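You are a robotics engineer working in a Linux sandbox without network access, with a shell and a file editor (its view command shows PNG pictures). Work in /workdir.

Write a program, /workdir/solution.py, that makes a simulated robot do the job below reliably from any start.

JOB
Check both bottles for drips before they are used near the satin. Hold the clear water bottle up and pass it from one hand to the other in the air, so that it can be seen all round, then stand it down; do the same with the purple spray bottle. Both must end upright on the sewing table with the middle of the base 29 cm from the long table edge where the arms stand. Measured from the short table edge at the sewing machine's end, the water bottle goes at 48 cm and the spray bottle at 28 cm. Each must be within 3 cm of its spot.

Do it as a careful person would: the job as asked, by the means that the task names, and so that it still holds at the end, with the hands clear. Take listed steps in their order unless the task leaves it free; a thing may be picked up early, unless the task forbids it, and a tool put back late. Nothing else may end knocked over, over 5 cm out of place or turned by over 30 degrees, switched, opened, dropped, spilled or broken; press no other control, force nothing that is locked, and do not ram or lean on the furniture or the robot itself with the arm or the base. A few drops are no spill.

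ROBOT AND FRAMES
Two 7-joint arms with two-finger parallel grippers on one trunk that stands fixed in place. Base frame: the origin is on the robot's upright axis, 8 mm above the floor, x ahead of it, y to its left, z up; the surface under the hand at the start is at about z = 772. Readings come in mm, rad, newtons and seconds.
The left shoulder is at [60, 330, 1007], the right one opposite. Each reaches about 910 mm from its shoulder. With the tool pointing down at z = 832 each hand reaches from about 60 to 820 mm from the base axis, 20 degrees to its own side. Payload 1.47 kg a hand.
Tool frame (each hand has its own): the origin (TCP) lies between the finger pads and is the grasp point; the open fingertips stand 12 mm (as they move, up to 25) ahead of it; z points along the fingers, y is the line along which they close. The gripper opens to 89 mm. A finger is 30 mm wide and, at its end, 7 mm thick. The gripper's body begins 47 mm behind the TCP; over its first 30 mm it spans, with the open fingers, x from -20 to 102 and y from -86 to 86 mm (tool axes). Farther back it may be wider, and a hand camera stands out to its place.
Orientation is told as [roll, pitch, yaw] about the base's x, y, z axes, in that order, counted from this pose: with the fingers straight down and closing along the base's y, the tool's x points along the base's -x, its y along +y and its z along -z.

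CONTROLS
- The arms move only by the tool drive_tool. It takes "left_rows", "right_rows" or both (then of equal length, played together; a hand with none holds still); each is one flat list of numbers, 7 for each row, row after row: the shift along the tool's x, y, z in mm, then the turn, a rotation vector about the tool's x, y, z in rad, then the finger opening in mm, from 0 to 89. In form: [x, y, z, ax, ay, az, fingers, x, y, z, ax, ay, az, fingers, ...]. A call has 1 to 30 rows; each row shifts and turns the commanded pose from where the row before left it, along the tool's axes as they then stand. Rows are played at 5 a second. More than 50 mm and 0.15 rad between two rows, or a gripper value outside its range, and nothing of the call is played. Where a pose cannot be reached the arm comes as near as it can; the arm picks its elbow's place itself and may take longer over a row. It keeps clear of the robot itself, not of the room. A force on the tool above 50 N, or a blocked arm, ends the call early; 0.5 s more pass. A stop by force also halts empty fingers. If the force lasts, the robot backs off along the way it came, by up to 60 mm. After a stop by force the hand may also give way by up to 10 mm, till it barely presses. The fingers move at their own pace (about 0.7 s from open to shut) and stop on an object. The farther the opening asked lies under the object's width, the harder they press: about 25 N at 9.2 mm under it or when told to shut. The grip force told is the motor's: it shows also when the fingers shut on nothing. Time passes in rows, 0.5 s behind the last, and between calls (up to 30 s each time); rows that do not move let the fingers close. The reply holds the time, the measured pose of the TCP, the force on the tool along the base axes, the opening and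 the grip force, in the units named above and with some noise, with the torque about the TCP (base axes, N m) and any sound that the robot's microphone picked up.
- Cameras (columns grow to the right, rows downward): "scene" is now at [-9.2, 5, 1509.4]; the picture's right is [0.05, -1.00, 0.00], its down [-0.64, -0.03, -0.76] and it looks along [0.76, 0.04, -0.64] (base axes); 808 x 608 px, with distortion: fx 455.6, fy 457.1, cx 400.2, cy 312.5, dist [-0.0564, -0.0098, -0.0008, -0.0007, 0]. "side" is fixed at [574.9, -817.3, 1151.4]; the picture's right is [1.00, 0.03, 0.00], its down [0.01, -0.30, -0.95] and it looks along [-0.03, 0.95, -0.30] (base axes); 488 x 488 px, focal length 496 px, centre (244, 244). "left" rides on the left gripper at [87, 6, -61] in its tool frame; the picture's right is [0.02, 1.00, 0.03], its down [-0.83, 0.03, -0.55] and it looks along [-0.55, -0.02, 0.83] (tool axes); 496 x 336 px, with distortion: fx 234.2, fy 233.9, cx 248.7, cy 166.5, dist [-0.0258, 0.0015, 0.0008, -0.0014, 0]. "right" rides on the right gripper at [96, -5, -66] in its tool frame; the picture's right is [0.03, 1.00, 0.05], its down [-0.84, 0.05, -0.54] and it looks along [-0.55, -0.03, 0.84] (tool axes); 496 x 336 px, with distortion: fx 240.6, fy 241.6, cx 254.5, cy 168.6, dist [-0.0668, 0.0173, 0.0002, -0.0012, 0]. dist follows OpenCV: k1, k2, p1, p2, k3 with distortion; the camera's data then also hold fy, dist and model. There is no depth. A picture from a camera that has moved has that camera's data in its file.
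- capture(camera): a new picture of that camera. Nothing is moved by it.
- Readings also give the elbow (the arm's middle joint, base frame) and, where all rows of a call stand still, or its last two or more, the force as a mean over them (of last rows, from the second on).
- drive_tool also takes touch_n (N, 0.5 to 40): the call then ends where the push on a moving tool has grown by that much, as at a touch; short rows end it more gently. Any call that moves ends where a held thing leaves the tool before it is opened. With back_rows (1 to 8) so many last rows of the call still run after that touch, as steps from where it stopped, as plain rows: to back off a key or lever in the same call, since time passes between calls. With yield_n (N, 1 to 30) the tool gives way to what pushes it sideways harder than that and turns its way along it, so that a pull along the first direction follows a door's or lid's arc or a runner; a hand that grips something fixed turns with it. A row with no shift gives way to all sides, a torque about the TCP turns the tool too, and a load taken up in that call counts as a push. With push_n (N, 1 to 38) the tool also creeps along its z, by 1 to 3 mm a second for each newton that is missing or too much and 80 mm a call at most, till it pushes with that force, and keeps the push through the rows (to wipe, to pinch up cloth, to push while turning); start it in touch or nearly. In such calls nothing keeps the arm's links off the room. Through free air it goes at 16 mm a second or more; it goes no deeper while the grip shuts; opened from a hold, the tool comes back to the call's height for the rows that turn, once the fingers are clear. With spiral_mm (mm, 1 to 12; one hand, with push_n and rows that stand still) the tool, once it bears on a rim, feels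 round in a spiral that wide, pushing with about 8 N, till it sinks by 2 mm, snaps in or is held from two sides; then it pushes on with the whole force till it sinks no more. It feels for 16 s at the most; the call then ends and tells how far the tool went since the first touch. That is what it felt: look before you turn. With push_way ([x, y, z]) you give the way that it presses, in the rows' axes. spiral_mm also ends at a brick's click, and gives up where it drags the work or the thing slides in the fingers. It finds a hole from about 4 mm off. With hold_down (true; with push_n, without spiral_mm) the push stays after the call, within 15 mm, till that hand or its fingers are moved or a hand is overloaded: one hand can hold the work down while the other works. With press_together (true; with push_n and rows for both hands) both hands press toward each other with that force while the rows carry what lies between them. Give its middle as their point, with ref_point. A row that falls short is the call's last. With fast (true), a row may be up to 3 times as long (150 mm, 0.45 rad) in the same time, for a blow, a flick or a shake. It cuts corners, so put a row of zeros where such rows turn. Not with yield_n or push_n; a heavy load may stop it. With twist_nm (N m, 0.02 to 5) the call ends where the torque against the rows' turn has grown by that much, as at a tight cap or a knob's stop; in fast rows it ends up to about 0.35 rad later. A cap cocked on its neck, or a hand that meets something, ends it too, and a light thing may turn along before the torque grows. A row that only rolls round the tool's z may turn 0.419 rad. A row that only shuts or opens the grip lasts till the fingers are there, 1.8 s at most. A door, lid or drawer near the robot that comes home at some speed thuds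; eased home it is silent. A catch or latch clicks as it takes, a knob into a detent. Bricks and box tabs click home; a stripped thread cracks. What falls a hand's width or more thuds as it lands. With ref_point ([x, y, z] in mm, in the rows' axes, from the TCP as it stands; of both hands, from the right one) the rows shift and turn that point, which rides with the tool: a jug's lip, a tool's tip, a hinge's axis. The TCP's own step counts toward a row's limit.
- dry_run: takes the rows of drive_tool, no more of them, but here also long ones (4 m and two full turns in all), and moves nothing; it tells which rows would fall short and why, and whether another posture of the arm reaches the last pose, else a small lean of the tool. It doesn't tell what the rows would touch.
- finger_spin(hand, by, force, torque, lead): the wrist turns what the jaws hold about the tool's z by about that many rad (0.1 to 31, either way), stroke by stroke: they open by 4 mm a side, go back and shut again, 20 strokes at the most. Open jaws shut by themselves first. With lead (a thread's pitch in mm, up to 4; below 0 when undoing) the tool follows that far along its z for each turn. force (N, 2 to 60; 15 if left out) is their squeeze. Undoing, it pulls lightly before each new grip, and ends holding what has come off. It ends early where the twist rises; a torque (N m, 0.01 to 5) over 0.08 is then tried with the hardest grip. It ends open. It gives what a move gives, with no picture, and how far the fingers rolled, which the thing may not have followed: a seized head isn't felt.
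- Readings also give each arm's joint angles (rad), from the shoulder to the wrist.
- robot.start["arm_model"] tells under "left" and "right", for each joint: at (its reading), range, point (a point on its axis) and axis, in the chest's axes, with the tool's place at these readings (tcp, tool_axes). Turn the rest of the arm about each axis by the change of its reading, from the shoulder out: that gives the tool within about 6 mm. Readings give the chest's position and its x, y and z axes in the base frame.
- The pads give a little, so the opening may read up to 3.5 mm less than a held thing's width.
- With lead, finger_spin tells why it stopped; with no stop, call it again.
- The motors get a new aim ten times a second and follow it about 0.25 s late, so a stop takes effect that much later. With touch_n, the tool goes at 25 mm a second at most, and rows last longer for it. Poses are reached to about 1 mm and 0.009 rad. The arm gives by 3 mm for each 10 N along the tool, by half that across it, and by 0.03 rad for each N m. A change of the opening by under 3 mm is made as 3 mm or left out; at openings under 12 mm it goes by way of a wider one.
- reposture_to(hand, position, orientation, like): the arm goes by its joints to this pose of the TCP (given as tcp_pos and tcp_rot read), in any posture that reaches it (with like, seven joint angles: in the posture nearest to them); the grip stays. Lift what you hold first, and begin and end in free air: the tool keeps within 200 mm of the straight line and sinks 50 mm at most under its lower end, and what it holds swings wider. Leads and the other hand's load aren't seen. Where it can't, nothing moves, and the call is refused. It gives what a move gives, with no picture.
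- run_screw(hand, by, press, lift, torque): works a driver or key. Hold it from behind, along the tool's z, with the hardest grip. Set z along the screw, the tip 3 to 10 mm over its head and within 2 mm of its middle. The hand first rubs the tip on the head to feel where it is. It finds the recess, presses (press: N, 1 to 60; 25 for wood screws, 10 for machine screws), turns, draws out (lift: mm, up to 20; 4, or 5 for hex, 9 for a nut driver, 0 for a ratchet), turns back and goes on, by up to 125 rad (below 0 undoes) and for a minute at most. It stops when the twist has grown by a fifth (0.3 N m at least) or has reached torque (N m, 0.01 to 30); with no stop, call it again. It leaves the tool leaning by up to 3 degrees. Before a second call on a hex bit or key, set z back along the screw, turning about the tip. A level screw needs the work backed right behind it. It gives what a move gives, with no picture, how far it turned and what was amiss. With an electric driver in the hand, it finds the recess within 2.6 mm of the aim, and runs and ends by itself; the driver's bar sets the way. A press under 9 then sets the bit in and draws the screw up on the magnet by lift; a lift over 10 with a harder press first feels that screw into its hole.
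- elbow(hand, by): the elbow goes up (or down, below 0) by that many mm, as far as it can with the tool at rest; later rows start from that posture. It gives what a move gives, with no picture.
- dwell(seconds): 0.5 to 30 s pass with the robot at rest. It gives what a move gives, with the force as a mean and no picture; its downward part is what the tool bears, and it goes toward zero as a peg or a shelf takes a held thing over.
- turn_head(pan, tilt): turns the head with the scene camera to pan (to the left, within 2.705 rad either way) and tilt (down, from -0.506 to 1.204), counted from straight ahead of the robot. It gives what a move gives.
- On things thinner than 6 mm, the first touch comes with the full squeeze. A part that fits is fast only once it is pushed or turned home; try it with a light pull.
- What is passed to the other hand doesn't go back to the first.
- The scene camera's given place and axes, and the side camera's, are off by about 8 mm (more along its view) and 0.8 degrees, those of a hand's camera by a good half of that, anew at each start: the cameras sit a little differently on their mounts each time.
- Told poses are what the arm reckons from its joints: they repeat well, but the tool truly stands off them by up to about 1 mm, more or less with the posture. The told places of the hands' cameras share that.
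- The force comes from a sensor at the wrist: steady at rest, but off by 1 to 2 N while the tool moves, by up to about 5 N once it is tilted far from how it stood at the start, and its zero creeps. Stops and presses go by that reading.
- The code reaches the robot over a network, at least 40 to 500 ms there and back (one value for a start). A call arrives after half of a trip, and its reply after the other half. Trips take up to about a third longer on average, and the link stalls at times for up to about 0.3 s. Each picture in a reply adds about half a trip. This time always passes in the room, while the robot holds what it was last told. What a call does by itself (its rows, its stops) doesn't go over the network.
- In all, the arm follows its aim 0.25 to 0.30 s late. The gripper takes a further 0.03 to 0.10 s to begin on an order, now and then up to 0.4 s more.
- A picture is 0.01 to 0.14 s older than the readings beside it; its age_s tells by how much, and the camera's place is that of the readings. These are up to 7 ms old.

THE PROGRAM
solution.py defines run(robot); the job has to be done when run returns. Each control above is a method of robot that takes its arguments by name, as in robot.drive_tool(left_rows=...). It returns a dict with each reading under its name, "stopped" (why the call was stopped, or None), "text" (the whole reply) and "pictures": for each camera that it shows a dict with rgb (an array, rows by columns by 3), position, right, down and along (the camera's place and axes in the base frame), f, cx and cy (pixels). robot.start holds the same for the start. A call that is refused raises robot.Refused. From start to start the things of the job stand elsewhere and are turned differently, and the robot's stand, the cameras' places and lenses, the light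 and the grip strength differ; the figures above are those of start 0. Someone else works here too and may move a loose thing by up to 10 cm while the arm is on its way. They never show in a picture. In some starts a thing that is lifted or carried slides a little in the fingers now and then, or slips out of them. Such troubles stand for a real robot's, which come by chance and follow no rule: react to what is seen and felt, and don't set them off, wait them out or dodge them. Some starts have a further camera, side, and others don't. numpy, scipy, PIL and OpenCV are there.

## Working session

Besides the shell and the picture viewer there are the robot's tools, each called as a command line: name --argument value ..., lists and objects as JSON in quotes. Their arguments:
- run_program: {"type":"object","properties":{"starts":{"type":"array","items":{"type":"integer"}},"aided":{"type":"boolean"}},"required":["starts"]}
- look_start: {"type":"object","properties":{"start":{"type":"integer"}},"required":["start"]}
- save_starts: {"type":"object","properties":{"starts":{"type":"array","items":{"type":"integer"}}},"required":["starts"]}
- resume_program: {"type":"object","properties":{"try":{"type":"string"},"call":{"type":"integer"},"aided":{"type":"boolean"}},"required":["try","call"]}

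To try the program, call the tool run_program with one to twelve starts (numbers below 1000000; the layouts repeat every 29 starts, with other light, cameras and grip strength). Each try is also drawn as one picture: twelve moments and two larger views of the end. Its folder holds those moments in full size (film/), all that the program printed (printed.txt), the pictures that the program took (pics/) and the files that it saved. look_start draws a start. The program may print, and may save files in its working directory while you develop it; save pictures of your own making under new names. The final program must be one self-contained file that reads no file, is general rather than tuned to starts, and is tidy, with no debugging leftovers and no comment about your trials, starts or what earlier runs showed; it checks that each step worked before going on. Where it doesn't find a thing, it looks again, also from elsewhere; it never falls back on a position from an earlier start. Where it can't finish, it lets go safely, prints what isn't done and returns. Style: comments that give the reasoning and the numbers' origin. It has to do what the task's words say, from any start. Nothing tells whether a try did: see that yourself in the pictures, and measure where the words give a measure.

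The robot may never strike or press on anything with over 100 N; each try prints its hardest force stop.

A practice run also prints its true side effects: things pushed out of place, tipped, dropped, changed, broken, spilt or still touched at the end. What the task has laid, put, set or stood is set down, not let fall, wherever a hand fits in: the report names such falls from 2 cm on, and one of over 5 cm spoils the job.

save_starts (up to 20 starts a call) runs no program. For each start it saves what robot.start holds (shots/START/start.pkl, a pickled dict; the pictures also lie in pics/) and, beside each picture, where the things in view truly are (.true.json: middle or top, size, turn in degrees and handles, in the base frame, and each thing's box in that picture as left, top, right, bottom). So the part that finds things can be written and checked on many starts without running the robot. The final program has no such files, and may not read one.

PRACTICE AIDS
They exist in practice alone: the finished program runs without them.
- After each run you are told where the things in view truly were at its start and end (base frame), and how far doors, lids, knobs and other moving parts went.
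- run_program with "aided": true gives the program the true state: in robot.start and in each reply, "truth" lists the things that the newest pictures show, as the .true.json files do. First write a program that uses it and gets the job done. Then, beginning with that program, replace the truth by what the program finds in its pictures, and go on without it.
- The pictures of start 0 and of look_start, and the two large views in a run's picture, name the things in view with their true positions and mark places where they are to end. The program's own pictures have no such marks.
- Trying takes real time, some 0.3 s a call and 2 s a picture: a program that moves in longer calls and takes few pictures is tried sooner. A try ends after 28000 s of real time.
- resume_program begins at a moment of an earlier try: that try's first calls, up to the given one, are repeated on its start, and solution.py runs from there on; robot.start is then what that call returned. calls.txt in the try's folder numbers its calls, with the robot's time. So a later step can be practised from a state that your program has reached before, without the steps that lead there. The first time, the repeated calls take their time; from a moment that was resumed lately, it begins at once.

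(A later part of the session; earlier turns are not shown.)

```bash
cd /workdir && ls -la . src dev runs && wc -l src/*.py && cat src/10_geometry.py src/20_arm.py
```

```text
.:
total 64
drwxr-xr-x  8 agent agent  4096 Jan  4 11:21 .
drwxr-xr-x 22 root  root   4096 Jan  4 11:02 ..
drwxr-xr-x  2 agent agent  4096 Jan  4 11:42 dev
drwxr-xr-x  2 agent agent  4096 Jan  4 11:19 pics
drwxr-xr-x 16 agent agent  4096 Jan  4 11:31 runs
drwxr-xr-x 42 agent agent  4096 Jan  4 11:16 shots
-rw-r--r--  1 agent agent 29489 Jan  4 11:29 solution.py
drwxr-xr-x  2 agent agent  4096 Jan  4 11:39 src
drwxr-xr-x  3 agent agent  4096 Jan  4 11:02 start0

dev:
total 84
drwxr-xr-x 2 agent agent 4096 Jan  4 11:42 .
drwxr-xr-x 8 agent agent 4096 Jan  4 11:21 ..
-rw-r--r-- 1 agent agent 5678 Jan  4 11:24 aided.py
-rw-r--r-- 1 agent agent 1533 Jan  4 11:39 avg.py
-rw-r--r-- 1 agent agent 3157 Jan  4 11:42 cal.pkl
-rw-r--r-- 1 agent agent  928 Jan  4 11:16 common.py
-rw-r--r-- 1 agent agent  849 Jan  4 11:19 kin.py
-rw-r--r-- 1 agent agent 2249 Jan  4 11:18 lib0.py
-rw-r--r-- 1 agent agent  967 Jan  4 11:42 logs.py
-rw-r--r-- 1 agent agent 1363 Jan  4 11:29 logwrap.py
-rw-r--r-- 1 agent agent  322 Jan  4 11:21 mk.py
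-rw-r--r-- 1 agent agent 1599 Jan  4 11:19 ov.py
-rw-r--r-- 1 agent agent 2414 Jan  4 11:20 prof.py
-rw-r--r-- 1 agent agent  690 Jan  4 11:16 sheet.py
-rw-r--r-- 1 agent agent  829 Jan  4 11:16 summ.py
-rw-r--r-- 1 agent agent 1068 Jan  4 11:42 tcal.py
-rw-r--r-- 1 agent agent 1064 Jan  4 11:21 tplan.py
-rw-r--r-- 1 agent agent  605 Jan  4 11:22 tset.py
-rw-r--r-- 1 agent agent  853 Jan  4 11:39 ttab.py
-rw-r--r-- 1 agent agent  748 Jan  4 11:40 twat.py

runs:
total 64
drwxr-xr-x 16 agent agent 4096 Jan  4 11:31 .
drwxr-xr-x  8 agent agent 4096 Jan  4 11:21 ..
drwxr-xr-x  4 agent agent 4096 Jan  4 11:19 003_start0
drwxr-xr-x  4 agent agent 4096 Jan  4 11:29 004_start0
drwxr-xr-x  4 agent agent 4096 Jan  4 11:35 005_start1
drwxr-xr-x  4 agent agent 4096 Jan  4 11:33 005_start10
drwxr-xr-x  4 agent agent 4096 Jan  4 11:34 005_start11
drwxr-xr-x  4 agent agent 4096 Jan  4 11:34 005_start12
drwxr-xr-x  4 agent agent 4096 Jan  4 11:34 005_start2
drwxr-xr-x  4 agent agent 4096 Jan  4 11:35 005_start3
drwxr-xr-x  4 agent agent 4096 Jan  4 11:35 005_start4
drwxr-xr-x  4 agent agent 4096 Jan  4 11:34 005_start5
drwxr-xr-x  4 agent agent 4096 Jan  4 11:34 005_start6
drwxr-xr-x  4 agent agent 4096 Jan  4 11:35 005_start7
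drwxr-xr-x  4 agent agent 4096 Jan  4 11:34 005_start8
drwxr-xr-x  4 agent agent 4096 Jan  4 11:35 005_start9

src:
total 52
drwxr-xr-x 2 agent agent  4096 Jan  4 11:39 .
drwxr-xr-x 8 agent agent  4096 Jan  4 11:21 ..
-rw-r--r-- 1 agent agent  3913 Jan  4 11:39 10_geometry.py
-rw-r--r-- 1 agent agent  8008 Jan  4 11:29 20_arm.py
-rw-r--r-- 1 agent agent 10221 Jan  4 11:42 25_views.py
-rw-r--r-- 1 agent agent  7600 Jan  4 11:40 30_bottles.py
-rw-r--r-- 1 agent agent  4754 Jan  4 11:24 40_plan.py
-rw-r--r-- 1 agent agent  3631 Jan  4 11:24 60_robot.py
  116 src/10_geometry.py
  146 src/20_arm.py
  190 src/25_views.py
  144 src/30_bottles.py
   86 src/40_plan.py
   78 src/60_robot.py
  760 total
import itertools
import warnings
from collections import namedtuple
from functools import cached_property

import cv2
import numpy as np
from scipy.optimize import least_squares
from scipy.spatial.transform import Rotation

SIDES = ("left", "right")
OTHER = {"left": "right", "right": "left"}
UP = np.array([0.0, 0.0, 1.0])
TOOL_DOWN = np.diag([-1.0, 1.0, -1.0])  # the tool's axes at roll = pitch = yaw = 0
OPEN = 89.0


class Trouble(Exception):
    """A step did not work; the text says what was seen or felt."""


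# ----------------------------------------------------------------- geometry

def pose(position, axes=np.eye(3)):
    out = np.eye(4)
    out[:3, :3], out[:3, 3] = axes, position
    return out


def upright(position, yaw):
    return pose(position, Rotation.from_rotvec(UP * yaw).as_matrix())


def aim(heading, pitch):
    """Tool axes for fingers that point along a heading and dip by a pitch (degrees).

    The fingers close along a level line, and the camera is on top.
    """
    h, p = np.radians([heading, pitch])
    z = np.array([np.cos(h) * np.cos(p), np.sin(h) * np.cos(p), -np.sin(p)])
    x = np.array([np.cos(h) * np.sin(p), np.sin(h) * np.sin(p), np.cos(p)])
    return np.column_stack([x, np.cross(z, x), z])


def shifted(poses, by):
    out = np.array(poses)
    out[..., :3, 3] += by
    return out


def backed(poses, distance):
    """Tool poses drawn back along the fingers."""
    return shifted(poses, -distance * poses[..., :3, 2])


def placed(poses, points):
    """Points (n, 3) or balls (n, 4; the last is the radius) of a frame, in the base frame."""
    out = np.broadcast_to(points, poses.shape[:-2] + points.shape).astype(float)
    out[..., :3] = points[:, :3] @ np.swapaxes(poses[..., :3, :3], -1, -2) + poses[..., None, :3, 3]
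    return out


def unit(vectors):
    return vectors / np.maximum(np.linalg.norm(vectors, axis=-1, keepdims=True), 1e-9)


def difference(start, end):
    """Shift and rotation vector (base axes) that lead from start to end."""
    turn = end[..., :3, :3] @ np.swapaxes(start[..., :3, :3], -1, -2)
    return end[..., :3, 3] - start[..., :3, 3], Rotation.from_matrix(turn).as_rotvec()


def between(start, end, step_mm, step_rad, eased=False):
    """Poses along the straight way from start (left out) to end."""
    shift, turn = difference(start, end)
    steps = max(np.linalg.norm(shift, axis=-1).max() / step_mm,
                np.linalg.norm(turn, axis=-1).max() / step_rad)
    count = int(steps * (np.pi / 2 if eased else 1)) + 1  # a cosine ramp peaks at pi/2 its mean
    out = []
    for share in np.arange(1, count + 1) / count:
        share = (1 - np.cos(np.pi * share)) / 2 if eased else share
        step = shifted(start, share * shift)
        step[..., :3, :3] = Rotation.from_rotvec(share * turn).as_matrix() @ start[..., :3, :3]
        out.append(step)
    return out


def gap_between(balls, others):
    """Smallest gap between two sets of balls, (..., n, 4) and (..., m, 4)."""
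    a, b = balls[..., :3], others[..., :3]
    squared = ((a * a).sum(-1)[..., :, None] + (b * b).sum(-1)[..., None, :]
               - 2 * a @ np.swapaxes(b, -1, -2))
    gaps = np.sqrt(np.maximum(squared, 0)) - balls[..., :, None, 3] - others[..., None, :, 3]
    return gaps.min(axis=(-1, -2), initial=np.inf)


class Table(namedtuple("Table", "corner yaw")):
    """The table top, by its corner at the sewing machine's end of the robot's edge."""

    @property
    def height(self):
        return self.corner[2]

    @property
    def axes(self):
        """Rows: away from the long edge, and away from the short edge."""
        c, s = np.cos(self.yaw), np.sin(self.yaw)
        return np.array([[c, s, 0.0], [s, -c, 0.0]])

    def point(self, distances):
        return self.corner + np.asarray(distances, float) @ self.axes

    def distances(self, points):
        return (points - self.corner) @ self.axes.T


# ------------------------------------------------------------- the arm model

# The robot does not keep its links off the room, so the program does: the hand and arm are
# covered with balls (x, y, z, radius), sized from the gripper's data and pictures of the robot.
FINGER_BALLS = np.array([(0, side * y, z, r) for side in (1, -1)
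                         for y, z, r in ((49, 0, 16), (52, -28, 16), (66, -62, 20))], float)
HAND_BALLS = np.array([
    (0, 0, -70, 24), (0, 30, -72, 26), (0, -30, -72, 26), (0, 15, -108, 38), (0, -15, -108, 38),
    (0, 0, -160, 48),                       # flange
    (92, 0, -76, 22), (60, 0, -100, 12),    # camera and its rod
    (-50, 0, -106, 20)], float)             # box under the hand
WRIST_BALLS = np.array([(0, 0, -200, 48), (0, 0, -245, 52)], float)
TRUNK_BALLS = np.array([(-50, 0, z, 70) for z in range(800, 1600, 100)], float)
NO_BALLS = np.zeros((0, 4))


class Arm:
    """Kinematics of one arm, for many postures (n, 7) at once."""

    def __init__(self, start, side):
        model = start["arm_model"][side]
        self.chest = pose(start["chest position"], np.transpose(start["chest axes"]))
        self.tool = pose(model["tcp"], Rotation.from_matrix(np.transpose(model["tool_axes"])).as_matrix())
        self.at = np.array(model["at"])
        self.low, self.high = np.transpose(model["range"])
        self.points = np.array(model["point"])
        self.axes = unit(np.array(model["axis"]))
        self.mirror = 1.0 if side == "left" else -1.0

    def frames(self, joints):
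        """The tool's pose, and a point and the direction of each joint's axis."""
        frame = np.tile(self.chest, (len(joints), 1, 1))
        points, axes = [], []
        for point, axis, angle in zip(self.points, self.axes, (joints - self.at).T):
            points.append(frame[:, :3, :3] @ point + frame[:, :3, 3])
            axes.append(frame[:, :3, :3] @ axis)
            turn = np.tile(np.eye(4), (len(joints), 1, 1))
            turn[:, :3, :3] = Rotation.from_rotvec(angle[:, None] * axis).as_matrix()
            turn[:, :3, 3] = point - turn[:, :3, :3] @ point
            frame = frame @ turn
        return frame @ self.tool, np.stack(points, 1), np.stack(axes, 1)

    def reach(self, joints, goals, rounds):
        """Least joint motion toward the goals, which is also how drive_tool moves the arm.

        Gives the postures and their miss in mm (a radian counts as the hand's 250 mm length).
        """
        for done in range(rounds + 1):
            tool, points, axes = self.frames(joints)
            shift, turn = difference(tool, goals)
            miss = np.hstack([shift, 250 * turn])
            if done == rounds:
                return joints, np.linalg.norm(miss, axis=1)
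            columns = np.concatenate([np.cross(axes, tool[:, None, :3, 3] - points), 250 * axes], 2)
            damped = np.swapaxes(columns, 1, 2) @ columns + 25 * np.eye(6)
            step = (columns @ np.linalg.solve(damped, miss[..., None]))[..., 0]
            joints = joints + step / np.maximum(1, np.abs(step).max(1, keepdims=True) / 0.5)

    def postures(self, goals, tries=40):
        """Postures with the elbow up or out that reach the goals, and each one's goal number."""
        seeds = np.random.default_rng(0).uniform((-1.2, -0.7, -1.4, 0.6, -2.9, -1.2, -2.9),
                                                 (1.5, 1.4, 1.4, 2.6, 2.9, 2.2, 2.9),
                                                 (len(goals) * tries, 7))
        number = np.repeat(np.arange(len(goals)), tries)
        joints, miss = self.reach(seeds, goals[number], 25)
        middle = (self.low + self.high) / 2
        joints = (joints - middle + np.pi) % (2 * np.pi) - np.pi + middle
        plain = (np.abs(joints[:, [0, 2]]).max(1) < 1.7) & (joints[:, 1] > -0.9)
        good = (miss < 1) & (self.play(joints) > 0) & plain
        return joints[good], number[good]

    def play(self, joints):
        """Radians left to the nearest joint stop, less a reserve.

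        The elbow is straight at 0.4 rad, which counts as a stop too.
        """
        to_stop = np.minimum(joints - self.low, self.high - joints).min(-1)
        return np.minimum(to_stop, joints[..., 3] - 0.4) - 0.12

    def balls(self, joints):
        """Balls round the hand and forearm, and round the upper arm and its post."""
        tool, points, axes = self.frames(joints)
        shoulder, upper, elbow, wrist = (points[:, k] for k in (0, 2, 3, 4))
        back = self.mirror * axes[:, 4]     # from the wrist up the forearm
        aside = self.mirror * axes[:, 5]    # the forearm bows out this way to hold the wrist

        def stack(parts):
            return np.stack([np.column_stack([p, np.full(len(p), r)]) for p, r in parts], 1)

        # The forearm's radii hold 10 mm extra, since its place is only foreseen, not commanded.
        forearm = stack([(wrist + a * aside + b * back, r) for a, b, r in (
            (0, 0, 56), (55, 0, 56), (68, 60, 48), (45, 120, 52),
            (0, 180, 58), (0, 260, 58), (0, 340, 60))])
        inner = stack([(elbow, 65), ((shoulder + upper) / 2, 60), (shoulder, 75),
                       (shoulder - 110 * UP, 65), (shoulder - 200 * UP, 65)])
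        hand = placed(tool, np.vstack([FINGER_BALLS, HAND_BALLS, WRIST_BALLS]))
        return tool, hand, forearm, inner

    def body(self, joints):
        return np.concatenate(self.balls(np.atleast_2d(joints))[1:], 1)

    def room(self, joints, floor, obstacles, load=NO_BALLS):
        """How much room each posture leaves, in mm; below zero it may touch something.

        The table's height is known well, so a gap to it counts three times. 0.01 rad of
        joint play counts as a millimetre. load: balls of a held thing, in the tool's frame.
        """
        tool, hand, forearm, inner = self.balls(joints)
        outer = np.concatenate([hand, forearm, inner[:, :1]], 1)
        return np.min([3 * ((outer[..., 2] - outer[..., 3]).min(1) - floor),
                       gap_between(np.concatenate([outer, placed(tool, load)], 1), obstacles),
                       gap_between(outer, TRUNK_BALLS),
                       gap_between(hand, inner),
                       100 * self.play(joints)], 0)

    def follow(self, joints, goals, floor, obstacles, load=NO_BALLS):
        """Foresee straight tool moves: the postures at their ends and the least room on the way."""
        room = np.full(len(joints), np.inf)
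        for step in between(self.frames(joints)[0], goals, 30, 0.15):
            joints, miss = self.reach(joints, step, 2)
            room = np.minimum(room, np.where(miss < 2, self.room(joints, floor, obstacles, load), -99))
        return joints, room

    def route(self, start, end, floor, obstacles):
        """Postures that lead, by even joint motion, from start to end with room to spare."""
        rng = np.random.default_rng(0)
        ends = self.room(np.array([start, end]), floor, obstacles)
        share = np.linspace(0, 1, 25)[1:, None, None]
        # 30 mm of room is asked for, but near an end only as much as that end has.
        wanted = np.minimum(30, np.r_[ends[0] + 60 * share[:, 0], ends[1] + 60 * (1 - share[:, 0])] - 5)
        best = None
        for spread, count in ((0.0, 1), (0.3, 100), (0.7, 300)):
            via = (start + end) / 2 + spread * rng.normal(size=(count, 7))
            path = np.concatenate([start + share * (via - start), via + share * (end - via)])
            room = self.room(path.reshape(-1, 7), floor, obstacles).reshape(-1, count)
            lack = np.maximum(0, wanted - room).max(0)
            k = np.argmin(lack + np.abs(via - start).sum(1) + np.abs(via - end).sum(1))
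            if best is None or lack[k] < best[0]:
                best = lack[k], room[:, k].min(), [via[k], end] if spread else [end]
            if best[0] < 5:
                break
        if best[1] < min(0, ends.min() - 5):
            raise Trouble("no clear way for the arm was found")
        return best[2]
```

```bash
cd /workdir && cat src/25_views.py src/30_bottles.py
```

```text
# ------------------------------------------------------------------- pictures

class View:
    """A picture without its lens distortion, and where it shows the room and not the robot."""

    def __init__(self, camera, picture, robot_balls, mount=np.zeros(6)):
        self.camera = camera
        self.told = np.array([picture[key] for key in ("position", "right", "down", "along")], float)
        self.seat(mount)
        self.focal = picture["f"]
        self.lens = np.array([[self.focal, 0, picture["cx"]],
                              [0, picture.get("fy", self.focal), picture["cy"]], [0, 0, 1]])
        distortion = np.array(picture.get("dist", np.zeros(5)), float)
        raw = np.ascontiguousarray(picture["rgb"], np.float32)
        maps = cv2.initUndistortRectifyMap(self.lens, distortion, None, self.lens,
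                                           raw.shape[1::-1], cv2.CV_32FC1)
        self.rgb = np.clip(cv2.remap(raw, *maps, cv2.INTER_CUBIC, borderMode=cv2.BORDER_REPLICATE), 0, 255)
        self.grey = self.rgb.mean(2)
        self.clear = np.ones_like(self.grey)
        self.hide(robot_balls)

    def seat(self, mount):
        """Correct the camera's told place by a shift (mm) and a turn (degrees) in its own axes."""
        self.eye = self.told[0] + mount[:3] @ self.told[1:]
        self.axes = Rotation.from_rotvec(mount[3:], degrees=True).as_matrix() @ self.told[1:]

    def hide(self, balls):
        """Count the part of the picture that these balls cover as not seen."""
        turn = np.linspace(0, 2 * np.pi, 16, endpoint=False)[:, None]
        for *centre, radius in balls:
            sight = centre - self.eye
            if sight @ self.axes[2] > 1.2 * radius:
                across = unit(np.cross(sight, self.axes[1]))
                rim = np.cos(turn) * across + np.sin(turn) * np.cross(unit(sight), across)
                cv2.fillConvexPoly(self.clear, self.project(centre + radius * rim).astype(np.int32), 0)

    def project(self, points):
        seen = (points - self.eye.astype(points.dtype)) @ (self.lens @ self.axes).T.astype(points.dtype)
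        return seen[..., :2] / np.maximum(seen[..., 2:], 1)

    def on_plane(self, pixels, height):
        rays = np.column_stack([pixels, np.ones(len(pixels))]) @ np.linalg.inv(self.lens @ self.axes).T
        return self.eye + rays * (height - self.eye[2]) / rays[:, 2:]

    @cached_property
    def edges(self):
        """Edge directions as (cos, sin) of twice the angle, so that light and dark sides count alike.

        Any edge well over the picture's grain counts fully: the clear bottle's are faint.
        """
        smooth = cv2.GaussianBlur(self.grey, (0, 0), 0.7)
        dx, dy = (cv2.Scharr(smooth, -1, *order, scale=1 / 32) for order in ((1, 0), (0, 1)))
        energy = dx * dx + dy * dy
        grain = np.percentile(np.append(energy[(self.grey > 50) & (self.grey < 250)], 0.1), 25)
        field = cv2.GaussianBlur(np.dstack([dy * dy - dx * dx, -2 * dx * dy, energy]), (0, 0), 0.7)
        return field[..., :2] / (field[..., 2:] + 12 * grain + 0.5) * self.clear[..., None]

    @cached_property
    def colours(self):
        """For each pixel: is it seen, is it the spray bottle's purple, is it orange."""
        # The table and walls are near white, which takes out the light's and the camera's cast.
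        light = self.grey >= np.percentile(self.grey, 60)
        red, green, blue = np.moveaxis(self.rgb / np.maximum(np.median(self.rgb[light], 0), 1), 2, 0)
        purple = ((blue - green > 0.25 * blue + 0.04) & (red - green > 0.15 * (blue - green))
                  & (red < blue)).astype(np.uint8)
        purple = cv2.morphologyEx(purple, cv2.MORPH_OPEN, np.ones((3, 3), np.uint8))
        orange = (red - blue > 0.42 * red + 0.04) & (np.abs(green - blue - 0.52 * (red - blue)) < 0.26 * (red - blue))
        layers = np.dstack([np.ones_like(red), purple, orange]) * self.clear[..., None]
        return cv2.GaussianBlur(layers.astype(np.float32), (0, 0), 1.0)


def sample(image, pixels):
    """The image at pixels (..., 2), and zero outside it."""
    flat = pixels.reshape(-1, pixels.shape[-2], 2).astype(np.float32)
    parts = [cv2.remap(image, flat[k:k + 30000], None, cv2.INTER_LINEAR)  # remap's size limit
             for k in range(0, len(flat), 30000)]
    return np.concatenate(parts).reshape(pixels.shape[:-1] + image.shape[2:])


# ------------------------------------------------------------------ the table

def edge_steps(view, points, inward):
    """How much lighter it is just inside than just outside the points, against the table's white."""
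    white = np.percentile(view.grey, 85)
    level = np.dstack([np.minimum(view.grey / white, 1), view.clear]).astype(np.float32)
    inside, outside = (sample(level, view.project(points + way * inward)) for way in (1, -1))
    return (inside[..., 0] - outside[..., 0]) * (inside[..., 1] * outside[..., 1] > 0.99)


def rough_table(views, height):
    """Try all lines for the two edges, at right angles, where the light top meets the dark floor."""
    best = (0.0, None)
    for yaw in np.radians(np.arange(-20, 20.1, 1)):
        frame = Table(height * UP, yaw)
        found = []
        for edge, offsets, extent in ((0, np.arange(100, 450, 4), np.arange(-400, 200, 10)),
                                      (1, np.arange(-650, -100, 4), np.arange(350, 800, 10))):
            grid = np.stack(np.meshgrid(offsets, extent, indexing="ij")[::1 - 2 * edge], -1)
            steps = sum(edge_steps(view, frame.point(grid), 12 * frame.axes[edge]).mean(1)
                        for view in views) / len(views)
            found.append((steps.max(), offsets[steps.argmax()]))
        strength, corner = np.transpose(found)
        if strength.min() > 0.15 and strength.sum() > best[0]:
            best = strength.sum(), Table(frame.point(corner), yaw)
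    return best[1]


def exact_table(views, table):
    """Fit both edges to the steepest fall of brightness across them; None if one isn't seen."""
    across = np.arange(-30, 30.1, 0.5)
    rims = []
    for edge, extent in ((0, np.arange(30, 850, 10)), (1, np.arange(30, 500, 5))):
        points = table.point(np.stack(np.meshgrid(across, extent)[::1 - 2 * edge], -1))
        found = []
        for view in views:
            steps = edge_steps(view, points, 3 * table.axes[edge])
            found.append(points[np.arange(len(points)), steps.argmax(1)][steps.max(1) > 0.2])
        rims.append(np.vstack(found))

    def misses(values):
        trial = Table(np.array([*values[:2], table.height]), values[2] / 500)
        return [trial.distances(rim)[:, edge] for edge, rim in enumerate(rims)]

    if min(len(rim) for rim in rims) < 20:
        return None
    values = least_squares(lambda v: np.concatenate(misses(v)), [*table.corner[:2], 500 * table.yaw],
                           loss="soft_l1", f_scale=3).x
    if max(np.median(np.abs(miss)) for miss in misses(values)) > 6:
        return None
    return Table(np.array([*values[:2], table.height]), values[2] / 500)


def shared_marks(views, table):
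    """Corners of flat things that two views both show: (view, pixels, other view, its pixels).

    Laid onto the table's plane, all views of a flat thing look alike; things that stand up don't.
    """
    cell, patch, reach = 2.0, 11, 20  # mm for a cell; a patch's half size and the search, in cells
    grid = table.point(np.stack(np.meshgrid(np.arange(-80, 800, cell), np.arange(-80, 1100, cell)), -1))
    flats = []
    for view in views:
        pixels = view.project(grid).astype(np.float32)
        flat = cv2.GaussianBlur(sample(view.grey, pixels), (0, 0), 1.0)
        seen = cv2.erode((sample(view.clear, pixels) > 0.99).astype(np.uint8), np.ones((2 * patch + 5,) * 2))
        rim = patch + reach + 1
        flats.append((view, pixels, flat, np.pad(seen[rim:-rim, rim:-rim], rim)))
    marks = []
    for (view, pixels, flat, seen), (other, other_pixels, other_flat, other_seen) in itertools.combinations(flats, 2):
        corners = cv2.goodFeaturesToTrack(flat, 80, 0.03, 8, mask=seen & other_seen, blockSize=7)
        pairs = []
        for x, y in [] if corners is None else corners[:, 0].astype(int):
            fit = cv2.matchTemplate(other_flat[y - rim + 1:y + rim, x - rim + 1:x + rim],
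                                    flat[y - patch:y + patch + 1, x - patch:x + patch + 1], cv2.TM_CCOEFF_NORMED)
            fine = cv2.resize(fit, None, fx=5, fy=5, interpolation=cv2.INTER_LANCZOS4)
            _, likeness, _, peak = cv2.minMaxLoc(fine)
            if likeness > 0.9:
                there = (x, y) + (np.array(peak) - 2) / 5 - reach
                pairs.append((pixels[y, x], sample(other_pixels, there[None])[0]))
        if pairs:
            here, there = np.swapaxes(pairs, 0, 1)
            marks.append((view, here, other, there))
    return marks


def calibrate(views, table):
    """The table's height and each camera's mount error, such that all views agree on the marks."""
    marks = shared_marks(views, table)
    cameras = sorted({view.camera for view in views})
    # The robot's data: the scene camera is off by about 8 mm (more along its view) and 0.8
    # degrees, a hand's by a good half of that, and the table's height by 10 mm.
    usual = np.array([np.array((8, 8, 12, 0.8, 0.8, 0.8)) * (1 if c == "scene" else 0.6) for c in cameras])

    def unpack(values):
        return table.height + 10 * values[0], dict(zip(cameras, usual * values[1:].reshape(-1, 6)))

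    def misses(values, slack):
        height, mounts = unpack(values)
        for view in views:
            view.seat(mounts[view.camera])
        apart = np.vstack([np.zeros((0, 3))] + [view.on_plane(here, height) - other.on_plane(there, height)
                                                for view, here, other, there in marks])[:, :2]
        # Marks that miss by much more than the slack are false or not flat, and stop counting.
        return np.append(apart / np.sqrt(slack ** 2 + (apart ** 2).sum(1, keepdims=True)), 0.5 * values)

    values = np.zeros(1 + usual.size)
    for slack in (12.0, 5.0, 2.0):
        values = least_squares(misses, values, args=(slack,), max_nfev=30).x
    return unpack(values)


# ---------------------------------------------------------------- the bottles

def climb(rate, steps, rounds=40):
    """The values near zero that rate best: try steps all round, and halve them when none helps."""
    ways = np.array(list(itertools.product((0, -1, 1), repeat=len(steps)))) * steps
    values, size = np.zeros(len(steps)), 1.0
    for _ in range(rounds):
        ratings = rate(values + size * ways)
        best = ratings.argmax()
        values = values + size * ways[best]
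        size /= 2 if best == 0 else 1
        if size < 0.1:
            break
    return values, float(ratings[best])


class Bottle:
    """A bottle's frame has its origin in the middle of the base and z up its axis.

    Its shape is measured from close pictures; where it is comes from the cameras alone.
    """

    def __init__(self):
        self.pose = None
        self.scale = 1.0
        self.passed_to = None  # the hand that took it over in the air

    @property
    def balls(self):
        return self.BALLS * self.scale

    @property
    def stands(self):
        return self.pose[2, 2] > 0.9


class WaterBottle(Bottle):
    """It has no colour, so it is found by the direction of the faint edges along its outline."""
    name = "water bottle"
    spot = (290.0, 480.0)  # from the long and the short edge, as the job asks
    BALLS = np.array([(0, 0, z, r) for z, r in (
        (25, 35), (55, 34), (85, 34), (115, 34), (148, 26), (175, 18), (196, 19))], float)
    PROFILE = np.array([(0, 29.5), (120, 29.5), (135, 27.5), (180, 13), (189, 15.5), (206, 15.5)])
    # Rims that show as arcs (height, radius, half angle): the cap's top and foot, the water's top.
    RIMS = ((205.5, 15.0, np.pi), (188.0, 15.5, 1.2), (53.0, 28.5, np.pi))

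    def match(self, view, bases, axes, level=True):
        """How well bottles with these bases and axes fit a view: 0 by chance, 1 at best.

        level tells that the water's top lies square to the axis.
        """
        to_eye = view.eye - bases
        rise = (to_eye * axes).sum(1, keepdims=True)
        front = to_eye - rise * axes
        away = np.linalg.norm(front, axis=1, keepdims=True) + 1e-6
        z = np.tile(np.r_[np.arange(10, 176, 7.5), 193, 198, 203], 2)
        radius = np.interp(z, *self.PROFILE.T)
        slope = np.interp(z + 1, *self.PROFILE.T) - radius
        # The outline runs where the line of sight grazes the wall, this far round from the front.
        grazing = (radius + slope * (rise - z)) / away
        cos = np.clip(grazing, -1, 1)
        sin = np.sqrt(1 - cos * cos) * np.repeat((1, -1), len(z) // 2)
        points = [np.stack(np.broadcast_arrays(radius * cos, radius * sin, z), -1)]
        ways = [np.stack(np.broadcast_arrays(slope * cos, slope * sin, 1.0), -1)]
        for height, radius, half in self.RIMS if level else self.RIMS[:2]:
            turn = np.linspace(-half, half, int(radius * half / 3), endpoint=False)
            c, s = np.cos(turn), np.sin(turn)
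            points.append(np.tile(np.column_stack([radius * c, radius * s, 0 * c + height]), (len(bases), 1, 1)))
            ways.append(np.tile(np.column_stack([-s, c, 0 * c]), (len(bases), 1, 1)))
        frame = np.stack([front / away, np.cross(axes, front / away), axes], 1).astype(np.float32)
        points = np.concatenate(points, 1, dtype=np.float32) @ frame + bases[:, None].astype(np.float32)
        pixels = view.project(points)
        ahead = view.project(points + np.concatenate(ways, 1, dtype=np.float32) @ frame) - pixels
        dx, dy = ahead[..., 0], ahead[..., 1]
        seen = sample(view.edges, pixels)
        agree = (seen[..., 0] * (dx * dx - dy * dy) + seen[..., 1] * 2 * dx * dy) / (dx * dx + dy * dy + 1e-9)
        agree[:, :len(z)] *= np.abs(grazing) < 1
        return agree.mean(1)


class SprayBottle(Bottle):
    """It is found by its purple body and orange fittings. Its x points along the nozzle."""
    name = "spray bottle"
    spot = (290.0, 280.0)
    HEIGHT = 230.0  # at scale 1
    HEAD = [(-33, 0, 195, 14), (-22, 0, 213, 20), (3, 0, 213, 20), (28, 0, 215, 18)]
    BALLS = np.array([(x, 0, z, 30) for x in (-16, 16) for z in (22, 52, 80)] + HEAD + [
        (0, 0, 112, 30), (0, 0, 145, 17), (0, 0, 174, 20),                  # shoulder to collar
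        (50, 0, 215, 14), (38, 0, 187, 11), (43, 0, 163, 11)], float)       # nozzle, trigger
    # Parts as stacks of ovals: height, x of the middle, half width, half thickness.
    BODY = ((0, 0, 38, 23), (6, 0, 42, 26.5), (72, 0, 42, 26.5), (90, 0, 39, 25),
            (115, 0, 28, 20), (142, 0, 14, 13.5), (163, 0, 13.5, 13.5))
    FITTINGS = (((163, 0, 17, 17), (183, 0, 17, 17), (184, 0, 11, 11), (194, 0, 11, 11)),  # collar
                ((206, 51, 8, 9), (225, 51, 8, 9), (226, 51, 1, 1)),                       # nozzle
                ((153, 42, 4, 7), (170, 44, 4, 7), (200, 36, 5, 7)))                       # trigger

    def __init__(self):
        super().__init__()
        points, normals = self.skin(self.BODY, 7)
        plain = (np.abs(points[:, 0]) > 32) | (points[:, 2] > 68)  # the labels cover the rest
        self.purple = points[plain], normals[plain]
        self.labels = points[~plain], normals[~plain]
        self.orange = [np.vstack(part) for part in zip(*(self.skin(f, 6) for f in self.FITTINGS))]

    @staticmethod
    def skin(ovals, spacing):
        """Patches of a part's surface: their middles, and their normals times their areas."""
        ovals = np.array(ovals, float)
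        points, normals = [], []
        for low, high in zip(ovals, ovals[1:]):
            rings = np.linspace(low, high, int(np.abs(high - low).max() / spacing) + 2)
            turn = np.linspace(0, 2 * np.pi, int(np.pi * (low[2] + low[3]) / spacing) + 3)
            z, x, a, b = rings.T[..., None]
            net = np.stack(np.broadcast_arrays(x + a * np.cos(turn), b * np.sin(turn), z), -1)
            points.append((net[1:, 1:] + net[:-1, :-1] + net[1:, :-1] + net[:-1, 1:]).reshape(-1, 3) / 4)
            normals.append(np.cross(net[1:, 1:] - net[:-1, :-1], net[1:, :-1] - net[:-1, 1:]).reshape(-1, 3) / 2)
        return np.vstack(points), np.vstack(normals)

    def match(self, view, poses):
        """How well bottles at these poses (with the scale in them) fit a view, from 0 to 1."""
        eyes = placed(np.linalg.inv(poses), view.eye[None])
        head = np.array(self.HEAD, float)

        def cover(points, normals):
            """Pixels that the patches fill: in all, purple ones and orange ones."""
            sight = eyes - points
            far = np.linalg.norm(sight, axis=-1)
            sight /= far[..., None]
            area = np.maximum((sight * normals).sum(-1), 0) * (view.focal / far) ** 2
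            for *centre, radius in head:  # the white head hides what is behind it
                along = (sight * (centre - points)).sum(-1)
                beside = np.sqrt(np.maximum(((centre - points) ** 2).sum(-1) - np.maximum(along, 0) ** 2, 0))
                area *= np.clip((beside - radius) / 5 + 1, 0, 1)
            pixels = view.project(placed(poses, points))
            slant = ((pixels - view.lens[:2, 2]) ** 2).sum(-1) / view.focal ** 2
            return (sample(view.colours, pixels) * (area * (1 + slant) ** 1.5)[..., None]).sum(1).T

        body, purple, hidden = cover(*self.purple)
        on_labels = cover(*self.labels)[1]
        fittings, covered, orange = cover(*self.orange)
        overlap = 2 * (purple + on_labels) / (body - hidden + on_labels + view.colours[..., 1].sum() + 50)
        return 0.75 * overlap + 0.25 * orange / (fittings + 10)
```

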